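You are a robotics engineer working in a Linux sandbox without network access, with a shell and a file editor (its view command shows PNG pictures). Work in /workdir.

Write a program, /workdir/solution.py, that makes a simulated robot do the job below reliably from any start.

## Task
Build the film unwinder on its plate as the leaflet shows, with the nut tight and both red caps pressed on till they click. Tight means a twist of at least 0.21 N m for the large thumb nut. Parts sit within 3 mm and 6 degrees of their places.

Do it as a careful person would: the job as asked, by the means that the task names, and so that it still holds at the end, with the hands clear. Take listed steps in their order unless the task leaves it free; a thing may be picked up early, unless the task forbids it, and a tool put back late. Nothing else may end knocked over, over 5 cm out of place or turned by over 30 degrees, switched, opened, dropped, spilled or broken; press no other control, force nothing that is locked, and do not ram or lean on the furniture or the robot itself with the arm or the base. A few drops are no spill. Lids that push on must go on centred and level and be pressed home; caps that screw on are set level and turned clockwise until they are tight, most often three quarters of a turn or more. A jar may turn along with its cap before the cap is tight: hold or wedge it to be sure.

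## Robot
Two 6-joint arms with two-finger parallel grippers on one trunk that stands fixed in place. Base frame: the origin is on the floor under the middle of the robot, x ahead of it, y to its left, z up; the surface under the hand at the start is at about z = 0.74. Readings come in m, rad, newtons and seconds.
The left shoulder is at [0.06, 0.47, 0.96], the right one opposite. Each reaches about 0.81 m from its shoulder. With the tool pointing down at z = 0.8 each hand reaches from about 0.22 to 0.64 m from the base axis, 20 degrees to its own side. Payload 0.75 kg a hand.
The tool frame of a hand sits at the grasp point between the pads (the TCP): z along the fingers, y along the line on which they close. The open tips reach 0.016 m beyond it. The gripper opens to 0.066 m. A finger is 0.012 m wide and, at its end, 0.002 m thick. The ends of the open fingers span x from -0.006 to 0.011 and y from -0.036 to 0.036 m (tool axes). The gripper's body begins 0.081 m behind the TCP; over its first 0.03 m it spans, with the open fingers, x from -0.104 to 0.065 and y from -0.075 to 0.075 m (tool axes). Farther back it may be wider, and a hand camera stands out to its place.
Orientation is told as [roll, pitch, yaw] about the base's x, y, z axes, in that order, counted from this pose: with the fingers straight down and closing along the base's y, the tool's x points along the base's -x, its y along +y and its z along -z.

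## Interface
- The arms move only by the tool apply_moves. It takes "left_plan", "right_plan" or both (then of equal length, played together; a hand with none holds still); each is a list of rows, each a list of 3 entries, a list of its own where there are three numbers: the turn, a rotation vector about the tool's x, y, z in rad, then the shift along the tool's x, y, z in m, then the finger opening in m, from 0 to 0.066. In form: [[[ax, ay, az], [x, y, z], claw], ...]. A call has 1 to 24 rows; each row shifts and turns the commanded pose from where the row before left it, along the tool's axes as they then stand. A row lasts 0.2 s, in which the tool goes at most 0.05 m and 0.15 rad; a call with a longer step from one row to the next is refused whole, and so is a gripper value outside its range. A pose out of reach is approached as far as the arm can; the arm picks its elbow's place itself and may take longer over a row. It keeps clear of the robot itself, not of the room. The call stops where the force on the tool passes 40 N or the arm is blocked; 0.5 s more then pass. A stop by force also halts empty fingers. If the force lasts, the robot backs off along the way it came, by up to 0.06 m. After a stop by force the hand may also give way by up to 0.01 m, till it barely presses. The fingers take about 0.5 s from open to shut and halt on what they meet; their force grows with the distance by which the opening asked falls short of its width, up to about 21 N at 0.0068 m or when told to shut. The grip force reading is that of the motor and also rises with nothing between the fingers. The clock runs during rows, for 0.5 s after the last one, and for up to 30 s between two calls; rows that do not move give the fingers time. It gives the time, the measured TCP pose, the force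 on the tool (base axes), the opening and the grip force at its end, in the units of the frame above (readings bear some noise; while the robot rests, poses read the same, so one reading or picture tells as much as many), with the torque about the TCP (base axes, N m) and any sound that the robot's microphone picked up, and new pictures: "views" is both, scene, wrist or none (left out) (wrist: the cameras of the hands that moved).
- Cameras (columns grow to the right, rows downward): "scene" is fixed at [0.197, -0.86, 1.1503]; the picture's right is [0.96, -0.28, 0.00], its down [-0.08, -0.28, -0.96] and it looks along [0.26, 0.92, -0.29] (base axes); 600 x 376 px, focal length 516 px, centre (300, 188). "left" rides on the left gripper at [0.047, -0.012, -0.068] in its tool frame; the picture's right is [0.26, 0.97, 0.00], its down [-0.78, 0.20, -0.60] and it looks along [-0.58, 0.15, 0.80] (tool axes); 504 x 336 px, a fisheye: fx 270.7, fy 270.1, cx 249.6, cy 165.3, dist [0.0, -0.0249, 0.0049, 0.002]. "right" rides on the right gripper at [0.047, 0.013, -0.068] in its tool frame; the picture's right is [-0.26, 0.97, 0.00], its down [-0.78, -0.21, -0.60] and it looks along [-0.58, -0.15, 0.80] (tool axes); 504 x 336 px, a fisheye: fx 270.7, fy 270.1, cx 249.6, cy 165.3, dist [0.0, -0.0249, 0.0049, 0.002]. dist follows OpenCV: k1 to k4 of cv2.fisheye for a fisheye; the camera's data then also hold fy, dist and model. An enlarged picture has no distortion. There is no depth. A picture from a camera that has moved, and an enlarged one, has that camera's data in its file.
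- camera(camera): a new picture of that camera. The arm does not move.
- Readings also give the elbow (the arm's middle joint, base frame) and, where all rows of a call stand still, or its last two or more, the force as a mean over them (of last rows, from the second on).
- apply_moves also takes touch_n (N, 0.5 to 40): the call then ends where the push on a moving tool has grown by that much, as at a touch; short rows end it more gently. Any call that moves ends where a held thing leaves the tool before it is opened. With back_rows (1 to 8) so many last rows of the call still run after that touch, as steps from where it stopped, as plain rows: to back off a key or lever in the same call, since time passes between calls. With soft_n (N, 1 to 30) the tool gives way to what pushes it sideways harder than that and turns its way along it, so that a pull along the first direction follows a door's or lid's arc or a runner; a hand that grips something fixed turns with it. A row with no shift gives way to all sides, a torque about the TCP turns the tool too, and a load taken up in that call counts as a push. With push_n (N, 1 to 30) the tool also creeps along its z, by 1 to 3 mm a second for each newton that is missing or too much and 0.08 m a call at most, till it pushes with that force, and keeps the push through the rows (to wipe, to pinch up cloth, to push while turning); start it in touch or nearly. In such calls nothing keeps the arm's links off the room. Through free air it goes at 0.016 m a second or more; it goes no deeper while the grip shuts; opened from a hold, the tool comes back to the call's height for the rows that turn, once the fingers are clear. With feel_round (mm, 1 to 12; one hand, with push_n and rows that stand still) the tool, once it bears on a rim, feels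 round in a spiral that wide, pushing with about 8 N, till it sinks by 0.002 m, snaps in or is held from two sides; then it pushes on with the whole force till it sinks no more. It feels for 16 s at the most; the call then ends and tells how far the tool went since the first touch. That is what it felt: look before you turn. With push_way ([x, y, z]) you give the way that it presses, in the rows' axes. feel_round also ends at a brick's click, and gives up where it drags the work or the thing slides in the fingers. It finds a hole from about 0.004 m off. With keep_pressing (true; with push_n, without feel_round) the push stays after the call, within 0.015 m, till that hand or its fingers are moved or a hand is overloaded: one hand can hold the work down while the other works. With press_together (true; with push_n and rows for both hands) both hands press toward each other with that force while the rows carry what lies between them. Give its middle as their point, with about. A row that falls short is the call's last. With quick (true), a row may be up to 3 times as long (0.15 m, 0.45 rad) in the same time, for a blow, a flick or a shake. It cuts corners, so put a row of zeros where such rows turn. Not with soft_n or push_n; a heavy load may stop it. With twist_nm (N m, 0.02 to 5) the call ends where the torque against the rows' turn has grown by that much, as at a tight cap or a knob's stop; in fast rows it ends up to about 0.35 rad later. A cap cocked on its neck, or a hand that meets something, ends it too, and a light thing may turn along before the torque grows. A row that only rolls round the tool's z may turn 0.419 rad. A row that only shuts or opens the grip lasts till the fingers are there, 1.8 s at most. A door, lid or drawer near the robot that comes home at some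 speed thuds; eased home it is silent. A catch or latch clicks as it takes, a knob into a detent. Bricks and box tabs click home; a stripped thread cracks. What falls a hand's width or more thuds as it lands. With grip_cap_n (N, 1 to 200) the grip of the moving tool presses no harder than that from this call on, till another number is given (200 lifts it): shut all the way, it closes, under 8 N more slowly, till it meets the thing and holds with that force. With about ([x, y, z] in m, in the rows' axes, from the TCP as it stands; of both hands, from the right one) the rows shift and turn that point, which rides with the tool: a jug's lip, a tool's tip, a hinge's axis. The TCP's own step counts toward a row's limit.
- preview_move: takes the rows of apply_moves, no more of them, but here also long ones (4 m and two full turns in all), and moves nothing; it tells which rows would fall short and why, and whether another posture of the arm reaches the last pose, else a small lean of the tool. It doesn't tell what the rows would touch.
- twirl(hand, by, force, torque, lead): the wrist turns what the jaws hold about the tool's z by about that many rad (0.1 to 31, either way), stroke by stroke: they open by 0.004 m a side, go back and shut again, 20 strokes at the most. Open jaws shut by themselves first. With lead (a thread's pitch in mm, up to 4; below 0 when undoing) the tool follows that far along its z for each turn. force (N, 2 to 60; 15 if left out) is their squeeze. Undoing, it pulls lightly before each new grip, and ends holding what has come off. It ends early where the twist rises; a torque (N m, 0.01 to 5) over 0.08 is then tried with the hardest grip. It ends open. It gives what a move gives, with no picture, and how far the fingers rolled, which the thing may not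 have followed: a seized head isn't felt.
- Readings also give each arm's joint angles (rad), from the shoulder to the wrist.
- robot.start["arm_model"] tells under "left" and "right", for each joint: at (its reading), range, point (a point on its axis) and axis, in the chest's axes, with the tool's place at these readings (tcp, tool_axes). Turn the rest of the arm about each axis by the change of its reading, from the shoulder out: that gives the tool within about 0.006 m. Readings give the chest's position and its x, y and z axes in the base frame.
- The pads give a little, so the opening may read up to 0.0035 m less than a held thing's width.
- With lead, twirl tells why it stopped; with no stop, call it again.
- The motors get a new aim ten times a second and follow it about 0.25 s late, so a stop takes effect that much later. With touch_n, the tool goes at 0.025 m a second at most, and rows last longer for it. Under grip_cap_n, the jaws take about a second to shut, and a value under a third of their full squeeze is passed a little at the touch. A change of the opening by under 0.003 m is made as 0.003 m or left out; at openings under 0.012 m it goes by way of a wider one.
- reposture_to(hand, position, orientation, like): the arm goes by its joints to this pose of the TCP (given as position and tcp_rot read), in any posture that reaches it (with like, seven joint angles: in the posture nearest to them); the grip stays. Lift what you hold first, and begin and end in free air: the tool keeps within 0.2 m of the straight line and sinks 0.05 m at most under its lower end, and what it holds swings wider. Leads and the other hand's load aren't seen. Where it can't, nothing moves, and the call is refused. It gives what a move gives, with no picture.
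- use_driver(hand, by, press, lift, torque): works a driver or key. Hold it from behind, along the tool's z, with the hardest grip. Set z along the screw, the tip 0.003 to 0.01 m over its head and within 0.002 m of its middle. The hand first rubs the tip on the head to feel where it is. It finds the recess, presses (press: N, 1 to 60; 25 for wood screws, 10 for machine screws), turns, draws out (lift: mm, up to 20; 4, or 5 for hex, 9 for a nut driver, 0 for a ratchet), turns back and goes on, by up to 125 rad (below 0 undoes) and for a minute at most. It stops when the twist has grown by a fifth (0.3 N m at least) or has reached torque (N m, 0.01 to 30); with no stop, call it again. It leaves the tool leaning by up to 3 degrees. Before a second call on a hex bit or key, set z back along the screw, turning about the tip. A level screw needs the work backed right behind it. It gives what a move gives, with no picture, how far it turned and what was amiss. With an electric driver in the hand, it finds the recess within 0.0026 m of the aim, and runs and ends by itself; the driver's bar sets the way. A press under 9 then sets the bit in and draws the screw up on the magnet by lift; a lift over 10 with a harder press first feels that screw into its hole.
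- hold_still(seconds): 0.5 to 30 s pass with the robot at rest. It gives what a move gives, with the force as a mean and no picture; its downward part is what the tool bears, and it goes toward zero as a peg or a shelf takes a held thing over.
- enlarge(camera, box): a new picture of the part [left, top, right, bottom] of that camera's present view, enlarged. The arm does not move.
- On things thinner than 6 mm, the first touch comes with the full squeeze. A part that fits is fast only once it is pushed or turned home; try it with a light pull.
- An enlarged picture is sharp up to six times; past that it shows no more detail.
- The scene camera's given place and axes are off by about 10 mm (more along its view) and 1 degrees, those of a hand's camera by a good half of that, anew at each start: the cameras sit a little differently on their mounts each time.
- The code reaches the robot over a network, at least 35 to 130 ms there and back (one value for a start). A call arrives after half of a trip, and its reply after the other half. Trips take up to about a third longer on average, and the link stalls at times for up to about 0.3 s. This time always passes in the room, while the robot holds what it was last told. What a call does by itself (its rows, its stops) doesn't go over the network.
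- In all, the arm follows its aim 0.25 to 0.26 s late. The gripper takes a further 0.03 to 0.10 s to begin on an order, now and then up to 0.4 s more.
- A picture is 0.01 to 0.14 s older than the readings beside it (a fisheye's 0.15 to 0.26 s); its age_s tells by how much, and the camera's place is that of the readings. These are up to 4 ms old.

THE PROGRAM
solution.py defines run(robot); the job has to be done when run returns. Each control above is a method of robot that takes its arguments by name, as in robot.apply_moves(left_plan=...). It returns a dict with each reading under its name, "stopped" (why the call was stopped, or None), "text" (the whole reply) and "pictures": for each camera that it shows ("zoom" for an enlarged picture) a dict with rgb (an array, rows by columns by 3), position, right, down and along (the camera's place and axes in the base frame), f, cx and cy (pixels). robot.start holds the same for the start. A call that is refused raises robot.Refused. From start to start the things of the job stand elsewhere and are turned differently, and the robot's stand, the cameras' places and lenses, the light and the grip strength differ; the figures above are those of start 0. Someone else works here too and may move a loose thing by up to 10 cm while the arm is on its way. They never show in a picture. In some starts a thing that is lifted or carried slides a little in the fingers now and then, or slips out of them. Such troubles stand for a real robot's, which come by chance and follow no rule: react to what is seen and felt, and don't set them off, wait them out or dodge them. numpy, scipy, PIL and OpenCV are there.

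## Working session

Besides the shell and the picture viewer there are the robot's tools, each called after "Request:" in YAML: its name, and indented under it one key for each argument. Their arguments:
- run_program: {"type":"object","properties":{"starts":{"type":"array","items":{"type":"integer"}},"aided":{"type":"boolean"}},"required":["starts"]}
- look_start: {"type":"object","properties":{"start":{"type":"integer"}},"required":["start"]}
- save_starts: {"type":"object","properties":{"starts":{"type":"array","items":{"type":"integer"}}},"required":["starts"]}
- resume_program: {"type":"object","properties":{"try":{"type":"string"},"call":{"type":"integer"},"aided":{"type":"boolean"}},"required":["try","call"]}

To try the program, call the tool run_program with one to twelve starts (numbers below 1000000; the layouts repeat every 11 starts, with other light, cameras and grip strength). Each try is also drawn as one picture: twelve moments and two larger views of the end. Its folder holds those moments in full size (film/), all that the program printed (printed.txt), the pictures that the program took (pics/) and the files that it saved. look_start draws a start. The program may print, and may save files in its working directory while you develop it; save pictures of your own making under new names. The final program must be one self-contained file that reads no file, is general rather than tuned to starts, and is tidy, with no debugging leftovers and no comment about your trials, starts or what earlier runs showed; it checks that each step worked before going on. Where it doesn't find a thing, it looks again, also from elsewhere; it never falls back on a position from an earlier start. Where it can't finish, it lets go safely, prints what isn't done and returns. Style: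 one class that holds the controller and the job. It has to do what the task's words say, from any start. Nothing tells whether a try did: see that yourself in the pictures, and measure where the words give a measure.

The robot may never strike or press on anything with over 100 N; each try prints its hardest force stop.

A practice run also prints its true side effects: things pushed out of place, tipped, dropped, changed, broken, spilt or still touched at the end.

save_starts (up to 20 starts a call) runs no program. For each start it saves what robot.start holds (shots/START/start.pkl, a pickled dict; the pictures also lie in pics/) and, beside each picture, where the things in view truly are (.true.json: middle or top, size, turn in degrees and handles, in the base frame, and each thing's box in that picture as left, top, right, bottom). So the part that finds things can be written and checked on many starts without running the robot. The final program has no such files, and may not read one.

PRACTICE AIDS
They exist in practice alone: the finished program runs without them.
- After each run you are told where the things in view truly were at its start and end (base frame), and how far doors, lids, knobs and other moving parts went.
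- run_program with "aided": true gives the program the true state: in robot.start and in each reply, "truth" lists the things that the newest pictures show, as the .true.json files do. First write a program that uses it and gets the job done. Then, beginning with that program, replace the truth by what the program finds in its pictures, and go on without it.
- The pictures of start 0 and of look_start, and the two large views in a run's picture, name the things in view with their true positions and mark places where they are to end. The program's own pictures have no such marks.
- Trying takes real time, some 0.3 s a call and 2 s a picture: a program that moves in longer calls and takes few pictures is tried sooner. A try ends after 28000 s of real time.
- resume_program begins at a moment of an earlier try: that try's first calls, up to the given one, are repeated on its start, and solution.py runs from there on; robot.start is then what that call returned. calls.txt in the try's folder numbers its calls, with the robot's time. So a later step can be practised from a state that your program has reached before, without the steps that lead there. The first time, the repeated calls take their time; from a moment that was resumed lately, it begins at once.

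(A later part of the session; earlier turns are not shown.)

```bash
cd /workdir && grep -v '^      [cg]\|settle\| fit ' runs/018_start3/log.txt | cut -c1-160 | head -150
```

```text
    turned 1 [ 0.5 33.2 61.7] h -0.05 F [-11.1 -13.6  -0.4] Mz 0.05 roll -0.01 lead [ 4.2  5.2 -4.1 -4.4  3.2  7.7] w 28.3
    open 2 [ 0.4 33.2 61.7] h -0.05 F [-10.6 -12.9   0.1] Mz 0.07 roll 0.00 lead [ 3.7  2.   2.2 -3.7 -2.6  5.6] w 44.4
    back 3 [ 0.3 33.4 60.5] h 1.70 F [-13.8 -12.3   0.2] Mz -0.06 roll 0.01 lead [ 0.9  5.8 -3.1  2.2  0.4 -0.3] w 44.4
nut 0 [ 2.4 33.1 63.7]
    shut 6 [ 0.7 33.8 60.6] h 1.70 F [-11.1  -9.2   0.4] Mz -0.04 roll -0.02 lead [ 1.5  3.2  1.8  0.5 -1.1  0.2] w 29.0
    turned 7 [ 0.1 34.7 59.9] h -0.05 F [-7.5 -9.6  2.5] Mz 0.00 roll -0.07 lead [ 6.  -3.4 13.1 -3.3 -9.   8.3] w 28.5
    open 8 [-0.4 35.4 60. ] h -0.05 F [-6.6 -9.1  0.5] Mz 0.01 roll -0.02 lead [  4.6  -4.5  15.8  -3.1 -10.7   3.1] w 43.7
    back 9 [-2.  32.2 57.6] h 1.69 F [-13.2 -11.    0.9] Mz -0.04 roll 0.03 lead [ -1.8  14.3 -19.5   6.8  11.3  -6.2] w 43.7
nut 1 [-0.1 34.8 62.7]
    shut 13 [-0.7 35.1 62.6] h 1.71 F [-3.2 -2.7  4. ] Mz 0.07 roll 0.04 lead [-0.8  4.3  0.5  1.8 -5.8  4.9] w 29.0
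    turned 14 [ 0.2 34.6 62.1] h -0.05 F [-12.2 -15.6   4.1] Mz 0.11 roll 0.06 lead [  5.   16.2 -16.4  -2.9   8.7   8.4] w 29.0
    open 15 [ 0.2 35.4 59.5] h -0.06 F [-4.3 -4.8  1.9] Mz -0.05 roll 0.00 lead [ 3.8  6.  -5.  -2.2  3.5  2.3] w 43.9
    back 16 [-0.7 34.6 62.1] h 1.70 F [-13.4 -11.7  -0.2] Mz -0.12 roll -0.05 lead [-1.2  8.5 -9.7  2.6  4.8 -6.3] w 43.9
nut 2 [-0.2 34.7 62.5]
    shut 19 [-0.5 34.9 62.2] h 1.70 F [-11.4  -9.7   1.4] Mz -0.06 roll -0.03 lead [ -0.9   9.2 -11.2   1.1   7.5  -3.3] w 28.5
    turned 20 [ 0.1 34.8 61.7] h -0.04 F [-3.  -5.5  2.5] Mz 0.03 roll 0.04 lead [  4.   10.  -10.9  -3.    9.7   8.7] w 28.3
    open 21 [-0.1 33.8 60.3] h -0.05 F [3.4 4.1 2.9] Mz -0.03 roll 0.02 lead [ 3.4  3.7 -3.1  0.1 -0.3 -1.5] w 44.4
    back 22 [ 0.  35.1 61.2] h 1.70 F [-13.6 -11.9   0.9] Mz -0.09 roll -0.02 lead [-0.   4.5 -2.8  0.6  1.1 -3.5] w 44.4
nut 3 [-0.1 34.8 62. ]
    shut 25 [-0.7 35.6 61.4] h 1.70 F [-11.9 -11.    1.9] Mz -0.08 roll -0.05 lead [-1.1  3.8 -0.9 -0.1 -1.7 -1.9] w 28.8
    turned 26 [ 0.9 34.4 61.2] h -0.05 F [-11.2 -14.3   0.8] Mz 0.05 roll -0.08 lead [  4.   11.6 -10.1  -0.2   7.1   0.8] w 28.8
    open 27 [ 0.1 34.7 60.4] h -0.05 F [ -9.4 -10.7   0.4] Mz 0.05 roll -0.01 lead [ 3.3  7.9 -4.9 -2.4  1.7 -1.7] w 43.7
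    back 28 [-0.7 33.6 61.1] h 1.70 F [-9.2 -7.5  0.9] Mz 0.05 roll 0.05 lead [ -1.2   9.9 -12.5   4.7   2.7  -3.5] w 43.7
nut 4 [-0.2 34.9 61.6]
    shut 31 [-0.4 34.1 60.9] h 1.71 F [-11.3  -9.5   1.3] Mz -0.09 roll -0.05 lead [ -0.6   8.9 -12.    1.8   4.9   1.9] w 29.0
    turned 32 [-0.7 34.7 60.7] h -0.05 F [-10.4 -12.9  -0.4] Mz 0.07 roll -0.05 lead [  1.8  12.2 -16.4   2.4  10.3  -1.2] w 29.0
    open 33 [-1.3 34.6 60.2] h -0.06 F [ -8.4 -11.9   1.4] Mz 0.06 roll 0.03 lead [ 1.9  8.4 -9.8 -0.7  2.8 -0.4] w 43.9
    back 34 [ 0.4 34.  60.4] h 1.70 F [-13.6 -12.5   0.4] Mz -0.06 roll -0.01 lead [-2.9  4.5 -3.8  9.7  0.3 -6.8] w 43.9
nut 5 [ 0.  34.9 61.3]
    shut 37 [-0.3 34.7 60.1] h 1.70 F [-0.2  1.   5.2] Mz 0.02 roll 0.00 lead [-1.5  1.3  0.2  1.1 -3.4 -0.8] w 28.3
    turned 38 [-0.3 34.7 59.9] h -0.04 F [-10.7 -12.4   2. ] Mz 0.08 roll 0.03 lead [  3.6  13.5 -13.8  -4.6   8.2  11.2] w 28.3
    open 39 [ 0.4 33.7 57. ] h -0.05 F [-11.6 -14.    0.7] Mz 0.03 roll -0.03 lead [  2.3   7.1 -12.    5.6   7.9  -1.6] w 44.4
    back 40 [-1.3 35.  59.7] h 1.70 F [-14.1 -11.6   0.1] Mz -0.12 roll -0.05 lead [ -1.3   7.9 -13.9   2.3  10.3  -4.7] w 44.4
nut 6 [-0.1 34.8 60.9]
    shut 43 [-0.8 35.2 60. ] h 1.70 F [-11.5  -9.5   0.8] Mz -0.05 roll -0.05 lead [-1.1  1.9 -0.7  3.9  0.1 -5.3] w 29.0
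    turned 44 [ 0.4 34.8 59.4] h -0.05 F [ -9.3 -12.4   0.4] Mz 0.08 roll -0.06 lead [  4.3  12.  -12.5   0.4  12.2  -2.3] w 29.0
    open 45 [-0.9 34.2 57.3] h -0.05 F [-11.1 -14.5  -0.1] Mz 0.05 roll -0.02 lead [ 2.3  4.8 -4.9  2.2  1.1 -5. ] w 43.9
    back 46 [-0.1 34.1 58.3] h 1.70 F [-14.3 -11.6   0.9] Mz -0.10 roll -0.04 lead [ -2.4   5.5 -10.    9.9   5.4  -8.4] w 43.9
nut 7 [-0.3 34.8 60.8]
    shut 49 [-0.4 35.2 58. ] h 1.71 F [8.6 7.5 9.8] Mz 0.09 roll 0.04 lead [ -0.4   4.6 -11.1  -1.7   8.8   1.9] w 29.0
    turned 50 [-0.2 34.6 57.9] h -0.06 F [ -8.9 -13.4   0.5] Mz 0.09 roll -0.06 lead [ 1.7  4.3 -8.2  1.9  7.4 -4.5] w 29.0
    open 51 [-0.2 34.2 56.3] h -0.06 F [4.5 5.1 2.3] Mz -0.01 roll 0.04 lead [ 1.9  0.9 -6.7  2.6  7.  -6. ] w 43.9
    back 52 [-1.  33.9 59.1] h 1.70 F [-14.3 -11.1  -0.4] Mz -0.11 roll -0.05 lead [ -0.3   9.  -16.1   0.5   9.4  -3.1] w 43.9
nut 8 [-0.1 34.9 60.3]
    shut 55 [-0.6 33.9 59.9] h 1.71 F [-11.1  -9.    1.8] Mz -0.11 roll -0.04 lead [  0.1   8.8 -13.1   1.    7.2  -0. ] w 28.3
    turned 56 [-0.9 34.8 59.6] h -0.05 F [-12.1 -15.4   3.6] Mz 0.06 roll -0.05 lead [  1.3   9.5 -10.7   3.5   5.6  -1.5] w 28.3
    open 57 [-1.3 35.1 56.7] h -0.05 F [-11.6 -14.2  -0.2] Mz 0.06 roll 0.01 lead [ 1.8  2.7 -6.2 -0.5  4.9 -1. ] w 44.4
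    back 58 [-0.3 33.4 58. ] h 1.70 F [-14.4 -11.5   0.3] Mz -0.11 roll -0.05 lead [ -0.6   6.6 -12.9   2.2   7.4  -4.9] w 44.4
nut 9 [-0.2 34.8 60.1]
    shut 61 [-0.4 33.5 58.2] h 1.70 F [-15.5 -13.9   1.6] Mz -0.07 roll 0.01 lead [-1.4  5.  -8.7  4.1  3.4 -4.3] w 29.0
    turned 62 [-1.3 34.8 58.1] h -0.05 F [-11.2 -15.3   0.7] Mz 0.08 roll -0.06 lead [ 1.9  6.4 -7.5 -1.4  1.   0.2] w 29.0
    open 63 [-1.6 34.4 56.7] h -0.05 F [ -8.5 -10.6   2. ] Mz 0.01 roll 0.03 lead [ 1.6  4.8 -8.9 -0.2  1.4 -3.1] w 43.9
    back 64 [-0.1 33.6 58.1] h 1.70 F [-10.6  -9.5   0.8] Mz -0.07 roll -0.04 lead [ -1.7  15.  -28.7   3.4  19.3  -3.3] w 43.9
nut 10 [-0.3 34.9 59.7]
    shut 67 [-0.5 33.7 58.2] h 1.70 F [-7.9 -5.6  2.1] Mz -0.07 roll -0.04 lead [ -0.8  10.8 -20.3  -0.1  10.    0.5] w 28.8
    turned 68 [-1.1 34.5 57.5] h -0.05 F [-10.2 -13.    0.3] Mz 0.11 roll 0.02 lead [  0.3  11.9 -20.4   4.1  14.9   0.7] w 28.8
    open 69 [-1.9 34.  56.1] h -0.06 F [-6.2 -9.5  2.2] Mz -0.01 roll 0.01 lead [ -0.3   6.4 -13.9   3.7   6.1  -6.3] w 43.7
    back 70 [-0.9 33.  57.6] h 1.70 F [-14.  -11.2   0.8] Mz -0.11 roll -0.04 lead [ -1.5  12.4 -24.    1.3  14.2  -3.7] w 43.7
nut 11 [-0.  34.8 59.2]
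    shut 73 [-0.2 33.4 57. ] h 1.70 F [1.8 2.9 5.5] Mz 0.03 roll -0.01 lead [ -1.5   9.  -19.3   2.1  14.5  -3.5] w 28.5
    turned 74 [-1.5 34.9 57. ] h -0.05 F [-11.7 -13.3   1.7] Mz 0.08 roll -0.03 lead [ 0.6  6.1 -8.2 -0.2  4.2 -0.5] w 28.3
    open 75 [-0.8 35.2 57. ] h -0.05 F [2.5 2.3 3.1] Mz -0.05 roll 0.01 lead [ 0.6  4.6 -5.7  1.2  4.9 -5.5] w 44.4
    back 76 [-0.6 33.  55.7] h 1.70 F [-13.6 -12.   -0.2] Mz -0.08 roll -0.02 lead [ -3.2  10.4 -23.5   7.7  16.7  -6.2] w 44.4
nut 12 [-0.3 34.8 58.9]
    shut 79 [-0.4 33.1 55.7] h 1.70 F [-10.7  -9.9   1.6] Mz -0.14 roll -0.08 lead [ -2.    9.3 -22.    3.9  16.   -2.9] w 29.0
    turned 80 [-1.9 34.8 55.5] h -0.05 F [-12.4 -14.1   1.9] Mz 0.08 roll -0.06 lead [  1.2   9.1 -17.5  -2.4  12.5   1.5] w 29.0
    open 81 [-0.9 34.1 54.7] h -0.05 F [ -8.3 -10.8   1.2] Mz 0.07 roll 0.01 lead [ 1.   2.2 -7.3  3.6  4.9 -0.4] w 43.9
    back 82 [-1.  33.5 55.3] h 1.70 F [-14.8 -12.8   0.1] Mz -0.07 roll -0.02 lead [ -2.1   6.  -16.2   5.2   9.7  -4.2] w 43.9
nut 13 [-0.2 34.8 58.5]
    shut 85 [-0.5 33.2 55.1] h 1.70 F [-6.2 -6.2  3.4] Mz -0.03 roll -0.03 lead [ -1.    4.5 -13.9   4.9   8.4  -2.4] w 28.5
    turned 86 [-1.6 34.8 55.1] h -0.05 F [ -9.3 -10.8   2.2] Mz 0.09 roll 0.03 lead [ 1.5  4.1 -7.8  1.1  4.5  0.3] w 28.5
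    open 87 [-1.6 34.8 54.9] h -0.05 F [-0.9 -1.   2.7] Mz -0.03 roll 0.04 lead [ 1.6  4.7 -9.7  0.6  6.5 -3.4] w 43.7
    back 88 [-0.7 32.8 53.1] h 1.70 F [-13.9 -11.2  -0.3] Mz -0.07 roll -0.01 lead [ -2.8   8.4 -25.7   9.   21.1  -7.9] w 43.7
nut 14 [-0.1 34.8 58.2]
    shut 92 [-0.7 33.9 56.1] h 1.70 F [-6.7 -5.9  0.6] Mz -0.06 roll -0.02 lead [  0.1   5.  -23.9   1.2  16.2   5.3] w 28.8
    turned 93 [-1.3 34.7 55.8] h -0.05 F [ -8.7 -11.3   0.6] Mz 0.12 roll 0.02 lead [  0.3  17.  -32.3   8.2  25.8  -7.2] w 28.5
    open 94 [-2.7 33.7 53. ] h -0.06 F [-11.4 -14.2   0.2] Mz 0.05 roll -0.00 lead [ -0.2   9.7 -26.3   6.6  15.8 -11.4] w 43.7
    back 95 [-2.4 33.5 54.6] h 1.71 F [-13.  -11.4   0.4] Mz -0.10 roll -0.04 lead [ -3.   10.9 -26.6   2.   15.2   0. ] w 43.7
nut 15 [-0.1 34.9 57.8]
    shut 100 [-0.6 37.3 57.6] h 1.70 F [7.9 5.4 9.2] Mz 0.16 roll 0.06 lead [ -0.2   5.5 -17.6   1.1   8.4   3.1] w 29.0
    turned 101 [ 1.9 34.5 57.3] h -0.05 F [ -6.7 -10.6   2.2] Mz 0.08 roll -0.05 lead [  2.   13.7 -19.4   1.2  22.   -2.6] w 29.0
    open 102 [ 1.  32.8 53.9] h -0.06 F [2.3 2.  2.6] Mz -0.05 roll -0.02 lead [  0.8   4.6 -12.2   5.6  10.2  -6. ] w 43.9
    back 103 [-2.2 32.  52.2] h 1.70 F [-13.9 -10.9   0.3] Mz -0.08 roll -0.02 lead [ -1.9  16.5 -43.6   6.   29.5  -1.2] w 43.9
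nut 16 [-0.1 34.8 57.5]
    shut 107 [-0.5 34.7 56.7] h 1.70 F [3.7 0.8 4.3] Mz 0.12 roll 0.04 lead [  2.1  10.3 -31.2   2.9  19.4   3.1] w 28.3
    turned 108 [-0.4 34.4 56.5] h -0.05 F [-10.8 -14.3   4.9] Mz 0.08 roll -0.01 lead [  2.7  12.8 -17.3   2.   13.4   1.9] w 28.3
    open 109 [-1.3 33.5 50.7] h -0.05 F [-10.7 -13.3   1.3] Mz 0.05 roll -0.02 lead [  1.5   2.7 -16.9   5.2  13.4  -4.5] w 44.4
    back 110 [-1.7 33.4 52.6] h 1.70 F [-14.  -12.2   0.3] Mz -0.06 roll 0.00 lead [ -2.4   6.8 -21.9   7.   15.4  -4.7] w 44.4
nut 17 [-0.1 34.8 57.2]
    shut 114 [-0.5 35.6 55.5] h 1.70 F [9.5 7.2 9.5] Mz 0.15 roll 0.08 lead [ -1.9   1.1 -14.4   1.8  11.8   2.8] w 29.0
    step 115 [-0.5 35.6 55.7] h 1.60 F [16.1 13.6 -0.4] Mz 0.08 roll -0.04 lead [  3.1 -26.9 -13.1  -8.6  15.1   7.3] w 29.0
    step 116 [-0.4 35.4 55.6] h 1.50 F [15.9 15.  -1.6] Mz 0.09 roll -0.04 lead [  0.3 -30.  -12.1  -2.9  16.6   3.7] w 29.0
    step 117 [-0.3 35.4 55.6] h 1.41 F [13.8 14.9 -0.8] Mz 0.10 roll 0.08 lead [  0.2 -34.7  -8.3  -5.3  14.7  17.5] w 29.0
    step 118 [-0.2 35.4 55.7] h 1.29 F [13.9 15.4 -2.2] Mz 0.05 roll -0.04 lead [ -2.2 -39.9  -2.3   0.9  11.7   1.8] w 29.0
    step 119 [-0.1 35.  55.4] h 1.20 F [16.1 16.5 -4.7] Mz 0.07 roll 0.00 lead [ -2.  -41.7  -5.1  -0.7  16.7   0.9] w 29.0
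    step 120 [-0.1 35.  55.4] h 1.11 F [16.4 17.3 -5.3] Mz 0.04 roll -0.01 lead [ -2.  -49.2   4.4  -0.5   8.4   5.4] w 29.0
    step 121 [-0.2 34.9 55.8] h 0.99 F [18.6 19.7 -7. ] Mz 0.03 roll -0.03 lead [ -2.7 -50.3   1.8   1.8  12.1  -1.7] w 29.0
    step 122 [-0.1 34.7 55.9] h 0.90 F [19.5 20.5 -8.5] Mz 0.03 roll -0.00 lead [ -2.8 -46.  -12.4   2.   28.    3.6] w 29.0
    step 123 [-0.8 34.1 55.3] h 0.80 F [-1.1  0.5  0.7] Mz 0.01 roll 0.00 lead [ -1.2   8.6 -33.1  -3.5  43.2   9.2] w 28.8
    step 124 [-1.8 33.2 55.4] h 0.70 F [-9.4 -8.5 -0.2] Mz 0.03 roll 0.03 lead [ -2.4   5.1 -29.5  -0.5  28.6   3.2] w 28.3
    step 125 [-1.9 33.5 55.4] h 0.60 F [-11.3 -10.5   0. ] Mz 0.03 roll -0.03 lead [ -2.7   3.9 -29.9  -2.2  14.3   4.4] w 28.3
    step 126 [-2.  33.6 55.1] h 0.50 F [-16.7 -17.9   0.9] Mz 0.03 roll -0.07 lead [ -3.1   1.  -25.3  -4.8   5.1   4.2] w 28.3
    step 127 [-1.8 33.9 55.1] h 0.40 F [-15.6 -15.8   4. ] Mz 0.02 roll -0.06 lead [ -4.2   7.3 -35.   -4.3   7.9   0.2] w 28.3
    step 128 [-1.9 34.1 55.1] h 0.30 F [-21.4 -21.9   2.6] Mz 0.00 roll -0.06 lead [ -5.2   3.5 -32.5  -6.6  -1.5   0.7] w 28.3
    step 129 [-1.7 34.4 55.1] h 0.20 F [-24.9 -26.4   4.7] Mz 0.01 roll -0.08 lead [ -7.7   1.1 -29.8  -4.1  -9.6  -5.2] w 28.3
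    step 130 [-1.5 34.6 55.1] h 0.11 F [-26.  -26.3   4.9] Mz 0.02 roll 0.02 lead [ -9.6   5.6 -36.5  -2.6  -7.1  -0.1] w 28.3
   !! 131 apply_moves {'stops so far': '1, the hardest at 40 N', 'stopped in row 1 (right hand)': 'the force on the tool passed its limit at 40 N (the readings 
    step 131 [-1.5 34.8 55.2] h 0.08 F [7.2 9.4 6.1] Mz -0.11 roll -0.07 lead [0. 0. 0. 0. 0. 0.] w 28.3
   !! 132 apply_moves {'stops so far': '1, the hardest at 40 N'} None
    open 132 [-1.7 35.  54.8] h 0.09 F [6.7 8.1 1.6] Mz -0.03 roll 0.02 lead [-0.   1.5 -4.4 -1.1  5.2  8.7] w 44.2
   !! 133 apply_moves {'stops so far': '1, the hardest at 40 N'} None
    back 133 [ 0.7 35.5 63.2] h 1.70 F [-13.3 -12.1   0.2] Mz -0.04 roll 0.02 lead [-2.9 14.9 -3.6  4.3  0.7  3.4] w 44.2
   !! 134 apply_moves {'stops so far': '1, the hardest at 40 N'} None
   !! 135 hold_still {'stops so far': '1, the hardest at 40 N'} None
nut 18 [-0.  34.8 56.8]
   !! 137 apply_moves {'stops so far': '1, the hardest at 40 N'} None
    shut 137 [-0.7 34.9 59.3] h 1.71 F [-14.8 -11.9   1.2] Mz -0.06 roll 0.08 lead [-0.5 12.9  4.9 -5.2 -8.2 14.1] w 28.3
   !! 138 apply_moves {'stops so far': '1, the hardest at 40 N'} None
    step 138 [-0.4 35.  59.4] h 1.60 F [12.4 10.5  0.7] Mz 0.12 roll -0.02 lead [  3.  -23.8   7.3  -6.9 -14.9  15.4] w 28.3
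   !! 139 apply_moves {'stops so far': '1, the hardest at 40 N'} None
    step 139 [-0.3 35.  59.4] h 1.50 F [12.   9.7 -0.3] Mz 0.10 roll -0.05 lead [  1.9 -19.9   1.8  -4.8 -13.2  16. ] w 28.3
   !! 140 apply_moves {'stops so far': '1, the hardest at 40 N'} None
    step 140 [-0.2 35.1 59.2] h 1.41 F [9.4 7.2 0.3] Mz 0.12 roll 0.07 lead [  2.9 -25.4   6.5  -8.6 -21.4  23.4] w 28.3
   !! 141 apply_moves {'stops so far': '1, the hardest at 40 N'} None
    step 141 [ 0.  35.2 59.2] h 1.30 F [6.7 6.  2.1] Mz 0.12 roll 0.04 lead [  4.3 -22.1   3.9 -13.7 -21.2  25.4] w 28.3
   !! 142 apply_moves {'stops so far': '1, the hardest at 40 N'} None
    step 142 [ 0.1 35.1 59.1] h 1.20 F [7.8 7.2 1.3] Mz 0.09 roll -0.04 lead [  4.  -21.4   0.1 -12.5 -19.3  24.2] w 28.3
   !! 143 apply_moves {'stops so far': '1, the hardest at 40 N'} None
    step 143 [-0.1 35.4 58.6] h 1.10 F [ 6.8  7.  -0.9] Mz 0.12 roll 0.08 lead [  2.8 -21.2  -5.9 -11.  -13.8  24.5] w 28.3
   !! 144 apply_moves {'stops so far': '1, the hardest at 40 N'} None
    step 144 [ 0.  35.4 58.6] h 1.00 F [7.  7.6 0.1] Mz 0.04 roll -0.00 lead [  2.  -25.4  -3.1  -9.4 -17.7  25.4] w 28.3
   !! 145 apply_moves {'stops so far': '1, the hardest at 40 N'} None
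    step 145 [ 0.2 35.3 58.9] h 0.90 F [5.9 6.5 1.4] Mz 0.04 roll 0.00 lead [  3.  -18.4 -14.8 -13.5  -5.5  30.2] w 28.3
   !! 146 apply_moves {'stops so far': '1, the hardest at 40 N'} None
    step 146 [ 0.2 35.1 58.7] h 0.79 F [-15.8 -16.7  -2.1] Mz -0.03 roll -0.11 lead [  2.2  11.  -27.4 -10.1   3.1  21.1] w 28.3
   !! 147 apply_moves {'stops so far': '1, the hardest at 40 N'} None
    step 147 [ 0.2 35.1 58.6] h 0.70 F [-17.4 -17.6   0. ] Mz -0.03 roll -0.09 lead [  2.4  13.9 -26.8 -10.6   1.1  22.8] w 28.3
   !! 148 apply_moves {'stops so far': '1, the hardest at 40 N'} None
    step 148 [ 0.3 35.1 58.7] h 0.60 F [-15.3 -18.    0.1] Mz 0.05 roll -0.01 lead [  3.7  16.7 -25.9 -13.8  -0.7  26.8] w 28.3
   !! 149 apply_moves {'stops so far': '1, the hardest at 40 N'} None
    step 149 [ 0.4 35.  58.7] h 0.49 F [-14.9 -18.6   0.2] Mz 0.02 roll -0.07 lead [  3.1  21.4 -29.6  -9.7   2.4  18.7] w 28.3
   !! 150 apply_moves {'stops so far': '1, the hardest at 40 N'} None
    step 150 [ 0.5 34.9 58.4] h 0.40 F [-19.6 -21.6   3. ] Mz 0.05 roll -0.01 lead [  2.8  23.8 -29.3  -6.7   1.   15.3] w 28.3
   !! 151 apply_moves {'stops so far': '1, the hardest at 40 N'} None
    step 151 [ 0.5 34.8 58.4] h 0.30 F [-15.5 -19.7   2.7] Mz 0.03 roll -0.01 lead [  2.8  27.8 -32.1  -3.6   2.5  16.5] w 28.3
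   !! 152 apply_moves {'stops so far': '1, the hardest at 40 N'} None
    step 152 [ 0.8 34.9 58.6] h 0.20 F [-19.5 -22.9   6.1] Mz 0.09 roll 0.05 lead [  3.4  28.5 -27.4  -2.5  -2.2  19.5] w 28.3
   !! 153 apply_moves {'stops so far': '1, the hardest at 40 N'} None
    step 153 [ 0.9 34.9 58.6] h 0.10 F [-19.7 -22.3   5.6] Mz 0.04 roll -0.01 lead [  3.6  29.7 -24.4   0.3  -5.1  16.5] w 28.3
   !! 154 apply_moves {'stops so far': '1, the hardest at 40 N'} None
```

```bash
cd /workdir && ls && ls src dev runs && wc -l src/*.py && git log --oneline | head
```

```text
__pycache__
dev
lib.py
make.sh
mont.py
pics
runs
shots
solution.py
src
start0
t1.py
v
dev:
arm0.py
base.py
cams.pkl
cams2.pkl
cams3.pkl
col.py
d1.py
dims.py
e1.py
e2.py
e3.py
e4.py
edge0.py
fing.py
fit0.py
fit1.py
fit2.py
fit3.py
h1.py
h2.py
h3.py
h4.py
j1.py
j2.py
j3.py
kin0.py
kin1.py
log.py
p1.py
p2.py
plot.py
t_find.py
t_fit.py
t_lead.py
t_plan.py

runs:
002_start0
003_start0
004_start0
004_start11
005_start0
005_start11
006_start0
007_start0
008_start0
008_start3
009_start12
009_start13
009_start15
009_start16
009_start17
009_start18
009_start19
009_start20
009_start21
010_start15
011_start0
012_start0
012_start3
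013_start3
014_start3
015_start3
016_start3
017_start3
018_start3

src:
a_head.py
b_geom.py
c_edges.py
d_maps.py
e_plan.py
f_ctrl.py
g_job.py
   99 src/a_head.py
   99 src/b_geom.py
  234 src/c_edges.py
   97 src/d_maps.py
  101 src/e_plan.py
  282 src/f_ctrl.py
  288 src/g_job.py
 1200 totalbash: git: command not found
```

```bash
cd /workdir && cat src/a_head.py src/b_geom.py
```

```text
"""Builds the film unwinder on its plate, in the order of the leaflet.

Each arm first calibrates its joints and its camera against the plate and its own fingertips. Every part is
then found, measured between the fingers, threaded onto its post under closed-loop control, and checked.
Poses are 4x4 matrices, lengths metres, angles radians.
"""
from types import SimpleNamespace

import cv2
import numpy as np

MM = 1e-3
UP = np.array([0.0, 0.0, 1.0])
TABLE = 0.74
CELL = 2 * MM                                  # of maps of the bench
BENCH_AREA = (0.1, 0.8, -0.56, 0.46)           # x from, x to, y from, y to
PLATFORM_EDGE, PLATFORM_TOP = 0.174, 0.84      # of the robot's own stand
CARRY_HEIGHT = TABLE + 0.092                   # of a carried part's foot

# The plate, in its own frame: origin in the middle of its top, y towards the spindle.
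PLATE_HALF = (59.15 * MM, 91.1 * MM)
PLATE_THICKNESS = 8 * MM
SPINDLE_AT = (0.0, 35 * MM)
POSTS_AT = ((-33 * MM, -62 * MM), (33 * MM, -62 * MM))
MARK_RADIUS = 15 * MM
SPINDLE_TOP, POST_TOP = 65 * MM, 54 * MM

# Colours, as boxes of hue (degrees from -60), saturation and value.
BENCH = [(188, 224, 0.32, 0.67, 0.15, 1.0)]
TAN = [(21, 39, 0.3, 0.75, 0.1, 1.0)]
ORANGE = [(8, 25, 0.52, 1.0, 0.15, 1.0)]
BLUE = [(195, 222, 0.68, 1.0, 0.3, 1.0)]
CARD = [(26, 55, 0.14, 0.55, 0.15, 1.0)]
BRASS = [(39, 125, 0.25, 1.0, 0.1, 1.0), (39, 75, 0.1, 1.0, 0.93, 1.0)]
BLACK = [(-60, 300, 0.0, 0.3, 0.0, 0.48), (-60, 300, 0.0, 1.0, 0.0, 0.19)]
WHITE = [(-60, 300, 0.0, 0.3, 0.45, 1.0)]
RED = [(-55, 8, 0.3, 1.0, 0.15, 1.0)]


def kind_of_part(name, tints, solid, bore, grip, rims=(), smooth=True):
    """A part, in millimetres and standing on its foot.

    solid: its cylinders (radius, bottom, top);
    grip: the width between the fingers, their depth below the top and their distance from the axis;
    rims: further circles that show (radius, height); smooth: whether its flanks have a clean outline.
    """
    solid, (width, depth, offset) = np.array(solid) * MM, np.array(grip) * MM
    return SimpleNamespace(name=name, tints=tints, solid=solid, bore=bore * MM,
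                           rims=np.array(rims) * MM, smooth=smooth, width=width, depth=depth, offset=offset,
                           radius=solid[:, 0].max(), height=solid[:, 2].max())


WASHER = kind_of_part("brake washer", TAN, [(20, 0, 8)], 6.5, (40, 7, 0))
HUB = kind_of_part("roll hub", ORANGE, [(52, 0, 3), (13, 3, 32)], 6.5, (26, 9.5, 0))
ROLL = kind_of_part("film roll", BLUE, [(52, 0, 30)], 38, (14, 10, 45), rims=[(40.1, 30)])
DISC = kind_of_part("clamp disc", BLACK, [(46, 0, 3), (13, 3, 15)], 6.5, (26, 9.5, 0))
NUT = kind_of_part("thumb nut", BRASS, [(14.2, 0, 14)], 4.3, (29.5, 10, 0), smooth=False)
WHITE_ROLLER = kind_of_part("white roller", WHITE, [(11, 0, 44)], 4.5, (22, 18, 0))
BLACK_ROLLER = kind_of_part("black roller", BLACK, [(11, 0, 44)], 4.5, (22, 18, 0))
CAP = kind_of_part("red cap", RED, [(9, 0, 12), (6, 14.9, 15)], 0, (18, 11.5, 0))

# The arm.
HANDS = ("left", "right")
JOINTS = [0, 1, 3, 4, 5, 6]                    # the joints that move, among the seven that are read
SHOULDER = 1
WRIST_TO_TCP = 0.2
UPPER_ARM, FOREARM = 0.306, 0.3
LONGEST_REACH = 0.596                          # shoulder to wrist
LEANS = np.arange(-0.3, 0.76, 0.075)
HEADINGS = np.arange(-2.4, 2.41, 0.15)
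# Friction gives each joint a dead band: the shoulder's by its edges going up and down, the others by half its width.
SHOULDER_LEADS = (-0.034, 0.007)
PLAY = np.array([2.2, 0, 4.0, 2.0, 2.5, 2.5]) * 1e-3
LEAST_TURN_ROUND = np.array([0.7, 5, 1.5, 0.6, 0.9, 0.9]) * 1e-3
USUAL_LEADS = np.array([(-4, -40, -6, -10, -12, -8), (4, 12, 14, 10, 6, 8)]) * 1e-3
LARGEST_LEADS = np.array([(-30, -70, -60, -80, -80, -200), (30, 80, 60, 80, 80, 200)]) * 1e-3
DOWNWARD = np.diag([-1.0, 1.0, -1.0])
FULL_OPENING = 0.066
SQUEEZE = 9 * MM                               # by how much the opening asked falls short of a part's width
TRAVEL_HEIGHT = 0.87
FRICTION_PUSH, TOUCH = 3.0, 5.0                # newtons: read while going down freely, and beyond that at a touch
RELAY_COST = 8.0
FISHEYE_FOCAL, FISHEYE_CENTRE = 270.0, np.array([252.0, 168.0])
SURVEY_SHIFTS = ((0, 0), (0.04, 0.07), (-0.03, -0.07))
# Postures over the plate: turn of the heading, lean, height and opening.
PLATE_VIEWS = [(0, 0, 0.95, 0.066), (0.5, 0.3, 0.9, 0.05), (0, 0.5, 0.88, 0.04), (-0.5, 0.15, 0.92, 0.066),
               (0, 0.2, 0.87, 0.055)]

# A finger, in the tool frame: its tip, and how its sides spread with the distance behind the tip.
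TIP_X = (-3.0 * MM, 6.8 * MM)
TIP_Z = 15.9 * MM
TIP_THICKNESS = 2 * MM
SPREAD_BACK, SPREAD_FRONT, SPREAD_OUT, SPREAD_IN = 0.353, 0.207, 0.417, 0.096
# Boxes in the tool frame, each as x from, x to, y to either side, z from, z to: rail, camera and bracket.
HAND_BOXES = np.array([(-40, 25, 75, -111, -81), (40, 65, 33, -105, -68), (-120, -65, 30, -150, -100)]) * MM

# Spread of an arm's unknowns: joint offsets, sag under gravity, place and turn of the camera on its mount.
CALIBRATION_SPREAD = np.r_[[0.04] * 6, 0.03, 0.03, 0.03, 0.05, 0.05, [0.007] * 3, [0.007] * 3]


# ---------------------------------------------------------------------------------------------- geometry

def rotation(vector):
    return cv2.Rodrigues(np.asarray(vector, float))[0]


def rotation_vector(matrix):
    skew = np.array([matrix[2, 1] - matrix[1, 2], matrix[0, 2] - matrix[2, 0], matrix[1, 0] - matrix[0, 1]]) / 2
    sine = np.linalg.norm(skew)
    return skew * np.arctan2(sine, (np.trace(matrix) - 1) / 2) / sine if sine > 1e-12 else skew


def pose(position=(0, 0, 0), axes=np.eye(3)):
    result = np.eye(4)
    result[:3, :3], result[:3, 3] = axes, position
    return result


def inverse(frame):
    return pose(-frame[:3, :3].T @ frame[:3, 3], frame[:3, :3].T)


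def carried(frame, points):
    """Points of a frame, in the frame that it is given in."""
    return np.asarray(points) @ frame[:3, :3].T + frame[:3, 3]


def nudged(frame, step):
    """The frame shifted by step[:3] and turned about its own origin by step[3:]."""
    return pose(frame[:3, 3] + step[:3], rotation(step[3:]) @ frame[:3, :3])


def gap(goal, frame):
    """The step that nudges the frame onto the goal."""
    return np.r_[goal[:3, 3] - frame[:3, 3], rotation_vector(goal[:3, :3] @ frame[:3, :3].T)]


def raised(frame, height):
    return pose(frame[:3, 3] + height * UP, frame[:3, :3])


def tool_axes(heading, lean):
    """Fingers that close level and lean from straight down towards the heading."""
    return rotation(heading * UP) @ rotation([0, -lean, 0]) @ DOWNWARD


def holding(point, axes, place):
    """The tool pose with these axes that brings a point of the tool to a place."""
    return pose(np.asarray(place) - axes @ point, axes)


def bearing(vector):
    return np.arctan2(vector[1], vector[0])


def unit(vectors):
    return vectors / np.maximum(np.linalg.norm(vectors, axis=-1, keepdims=True), 1e-12)


def slope(function, x, step=1e-6):
    """Value and Jacobian of a function."""
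    value = function(x)
    return value, np.array([function(x + step * row) - value for row in np.eye(len(x))]).T / step


def forward(arm, angles):
    """Tool pose for joint angles, with the joints' axes and a point on each."""
    chain, axes, points = np.eye(4), np.empty((6, 3)), np.empty((6, 3))
    for i in range(6):
        axes[i], points[i] = chain[:3, :3] @ arm.axes[i], carried(chain, arm.points[i])
        turn = rotation(arm.axes[i] * (angles[i] - arm.rest[i]))
        chain = chain @ pose(arm.points[i] - turn @ arm.points[i], turn)
    return chain @ arm.rest_tool, axes, points


def jacobian(axes, points, place):
    return np.r_[np.cross(axes, place - points).T, axes.T]


def solve_joints(model, goal, angles):
    """Joint angles, near the given ones, at which model(angles) puts the tool at the goal."""
    for _ in range(40):
        tool, axes, points = model(angles)
        miss = gap(goal, tool)
        if np.abs(miss).max() < 1e-6:
            break
        matrix = jacobian(axes, points, tool[:3, 3])
        step = np.linalg.solve(matrix.T @ matrix + 1e-6 * np.eye(6), matrix.T @ miss)
        angles = angles + step / max(1.0, np.abs(step).max() / 0.3)
    return angles


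def deflected(arm, angles, calibration):
    """Like forward(), for the true arm: its joints are offset and sag under the hand's weight."""
    tool, axes, points = forward(arm, angles)
    levers = -np.cross(axes, carried(tool, (0, 0, -0.1)) - points)[:, 2]
    return forward(arm, angles + calibration[:6] + np.r_[0, calibration[6:11]] * levers)
```

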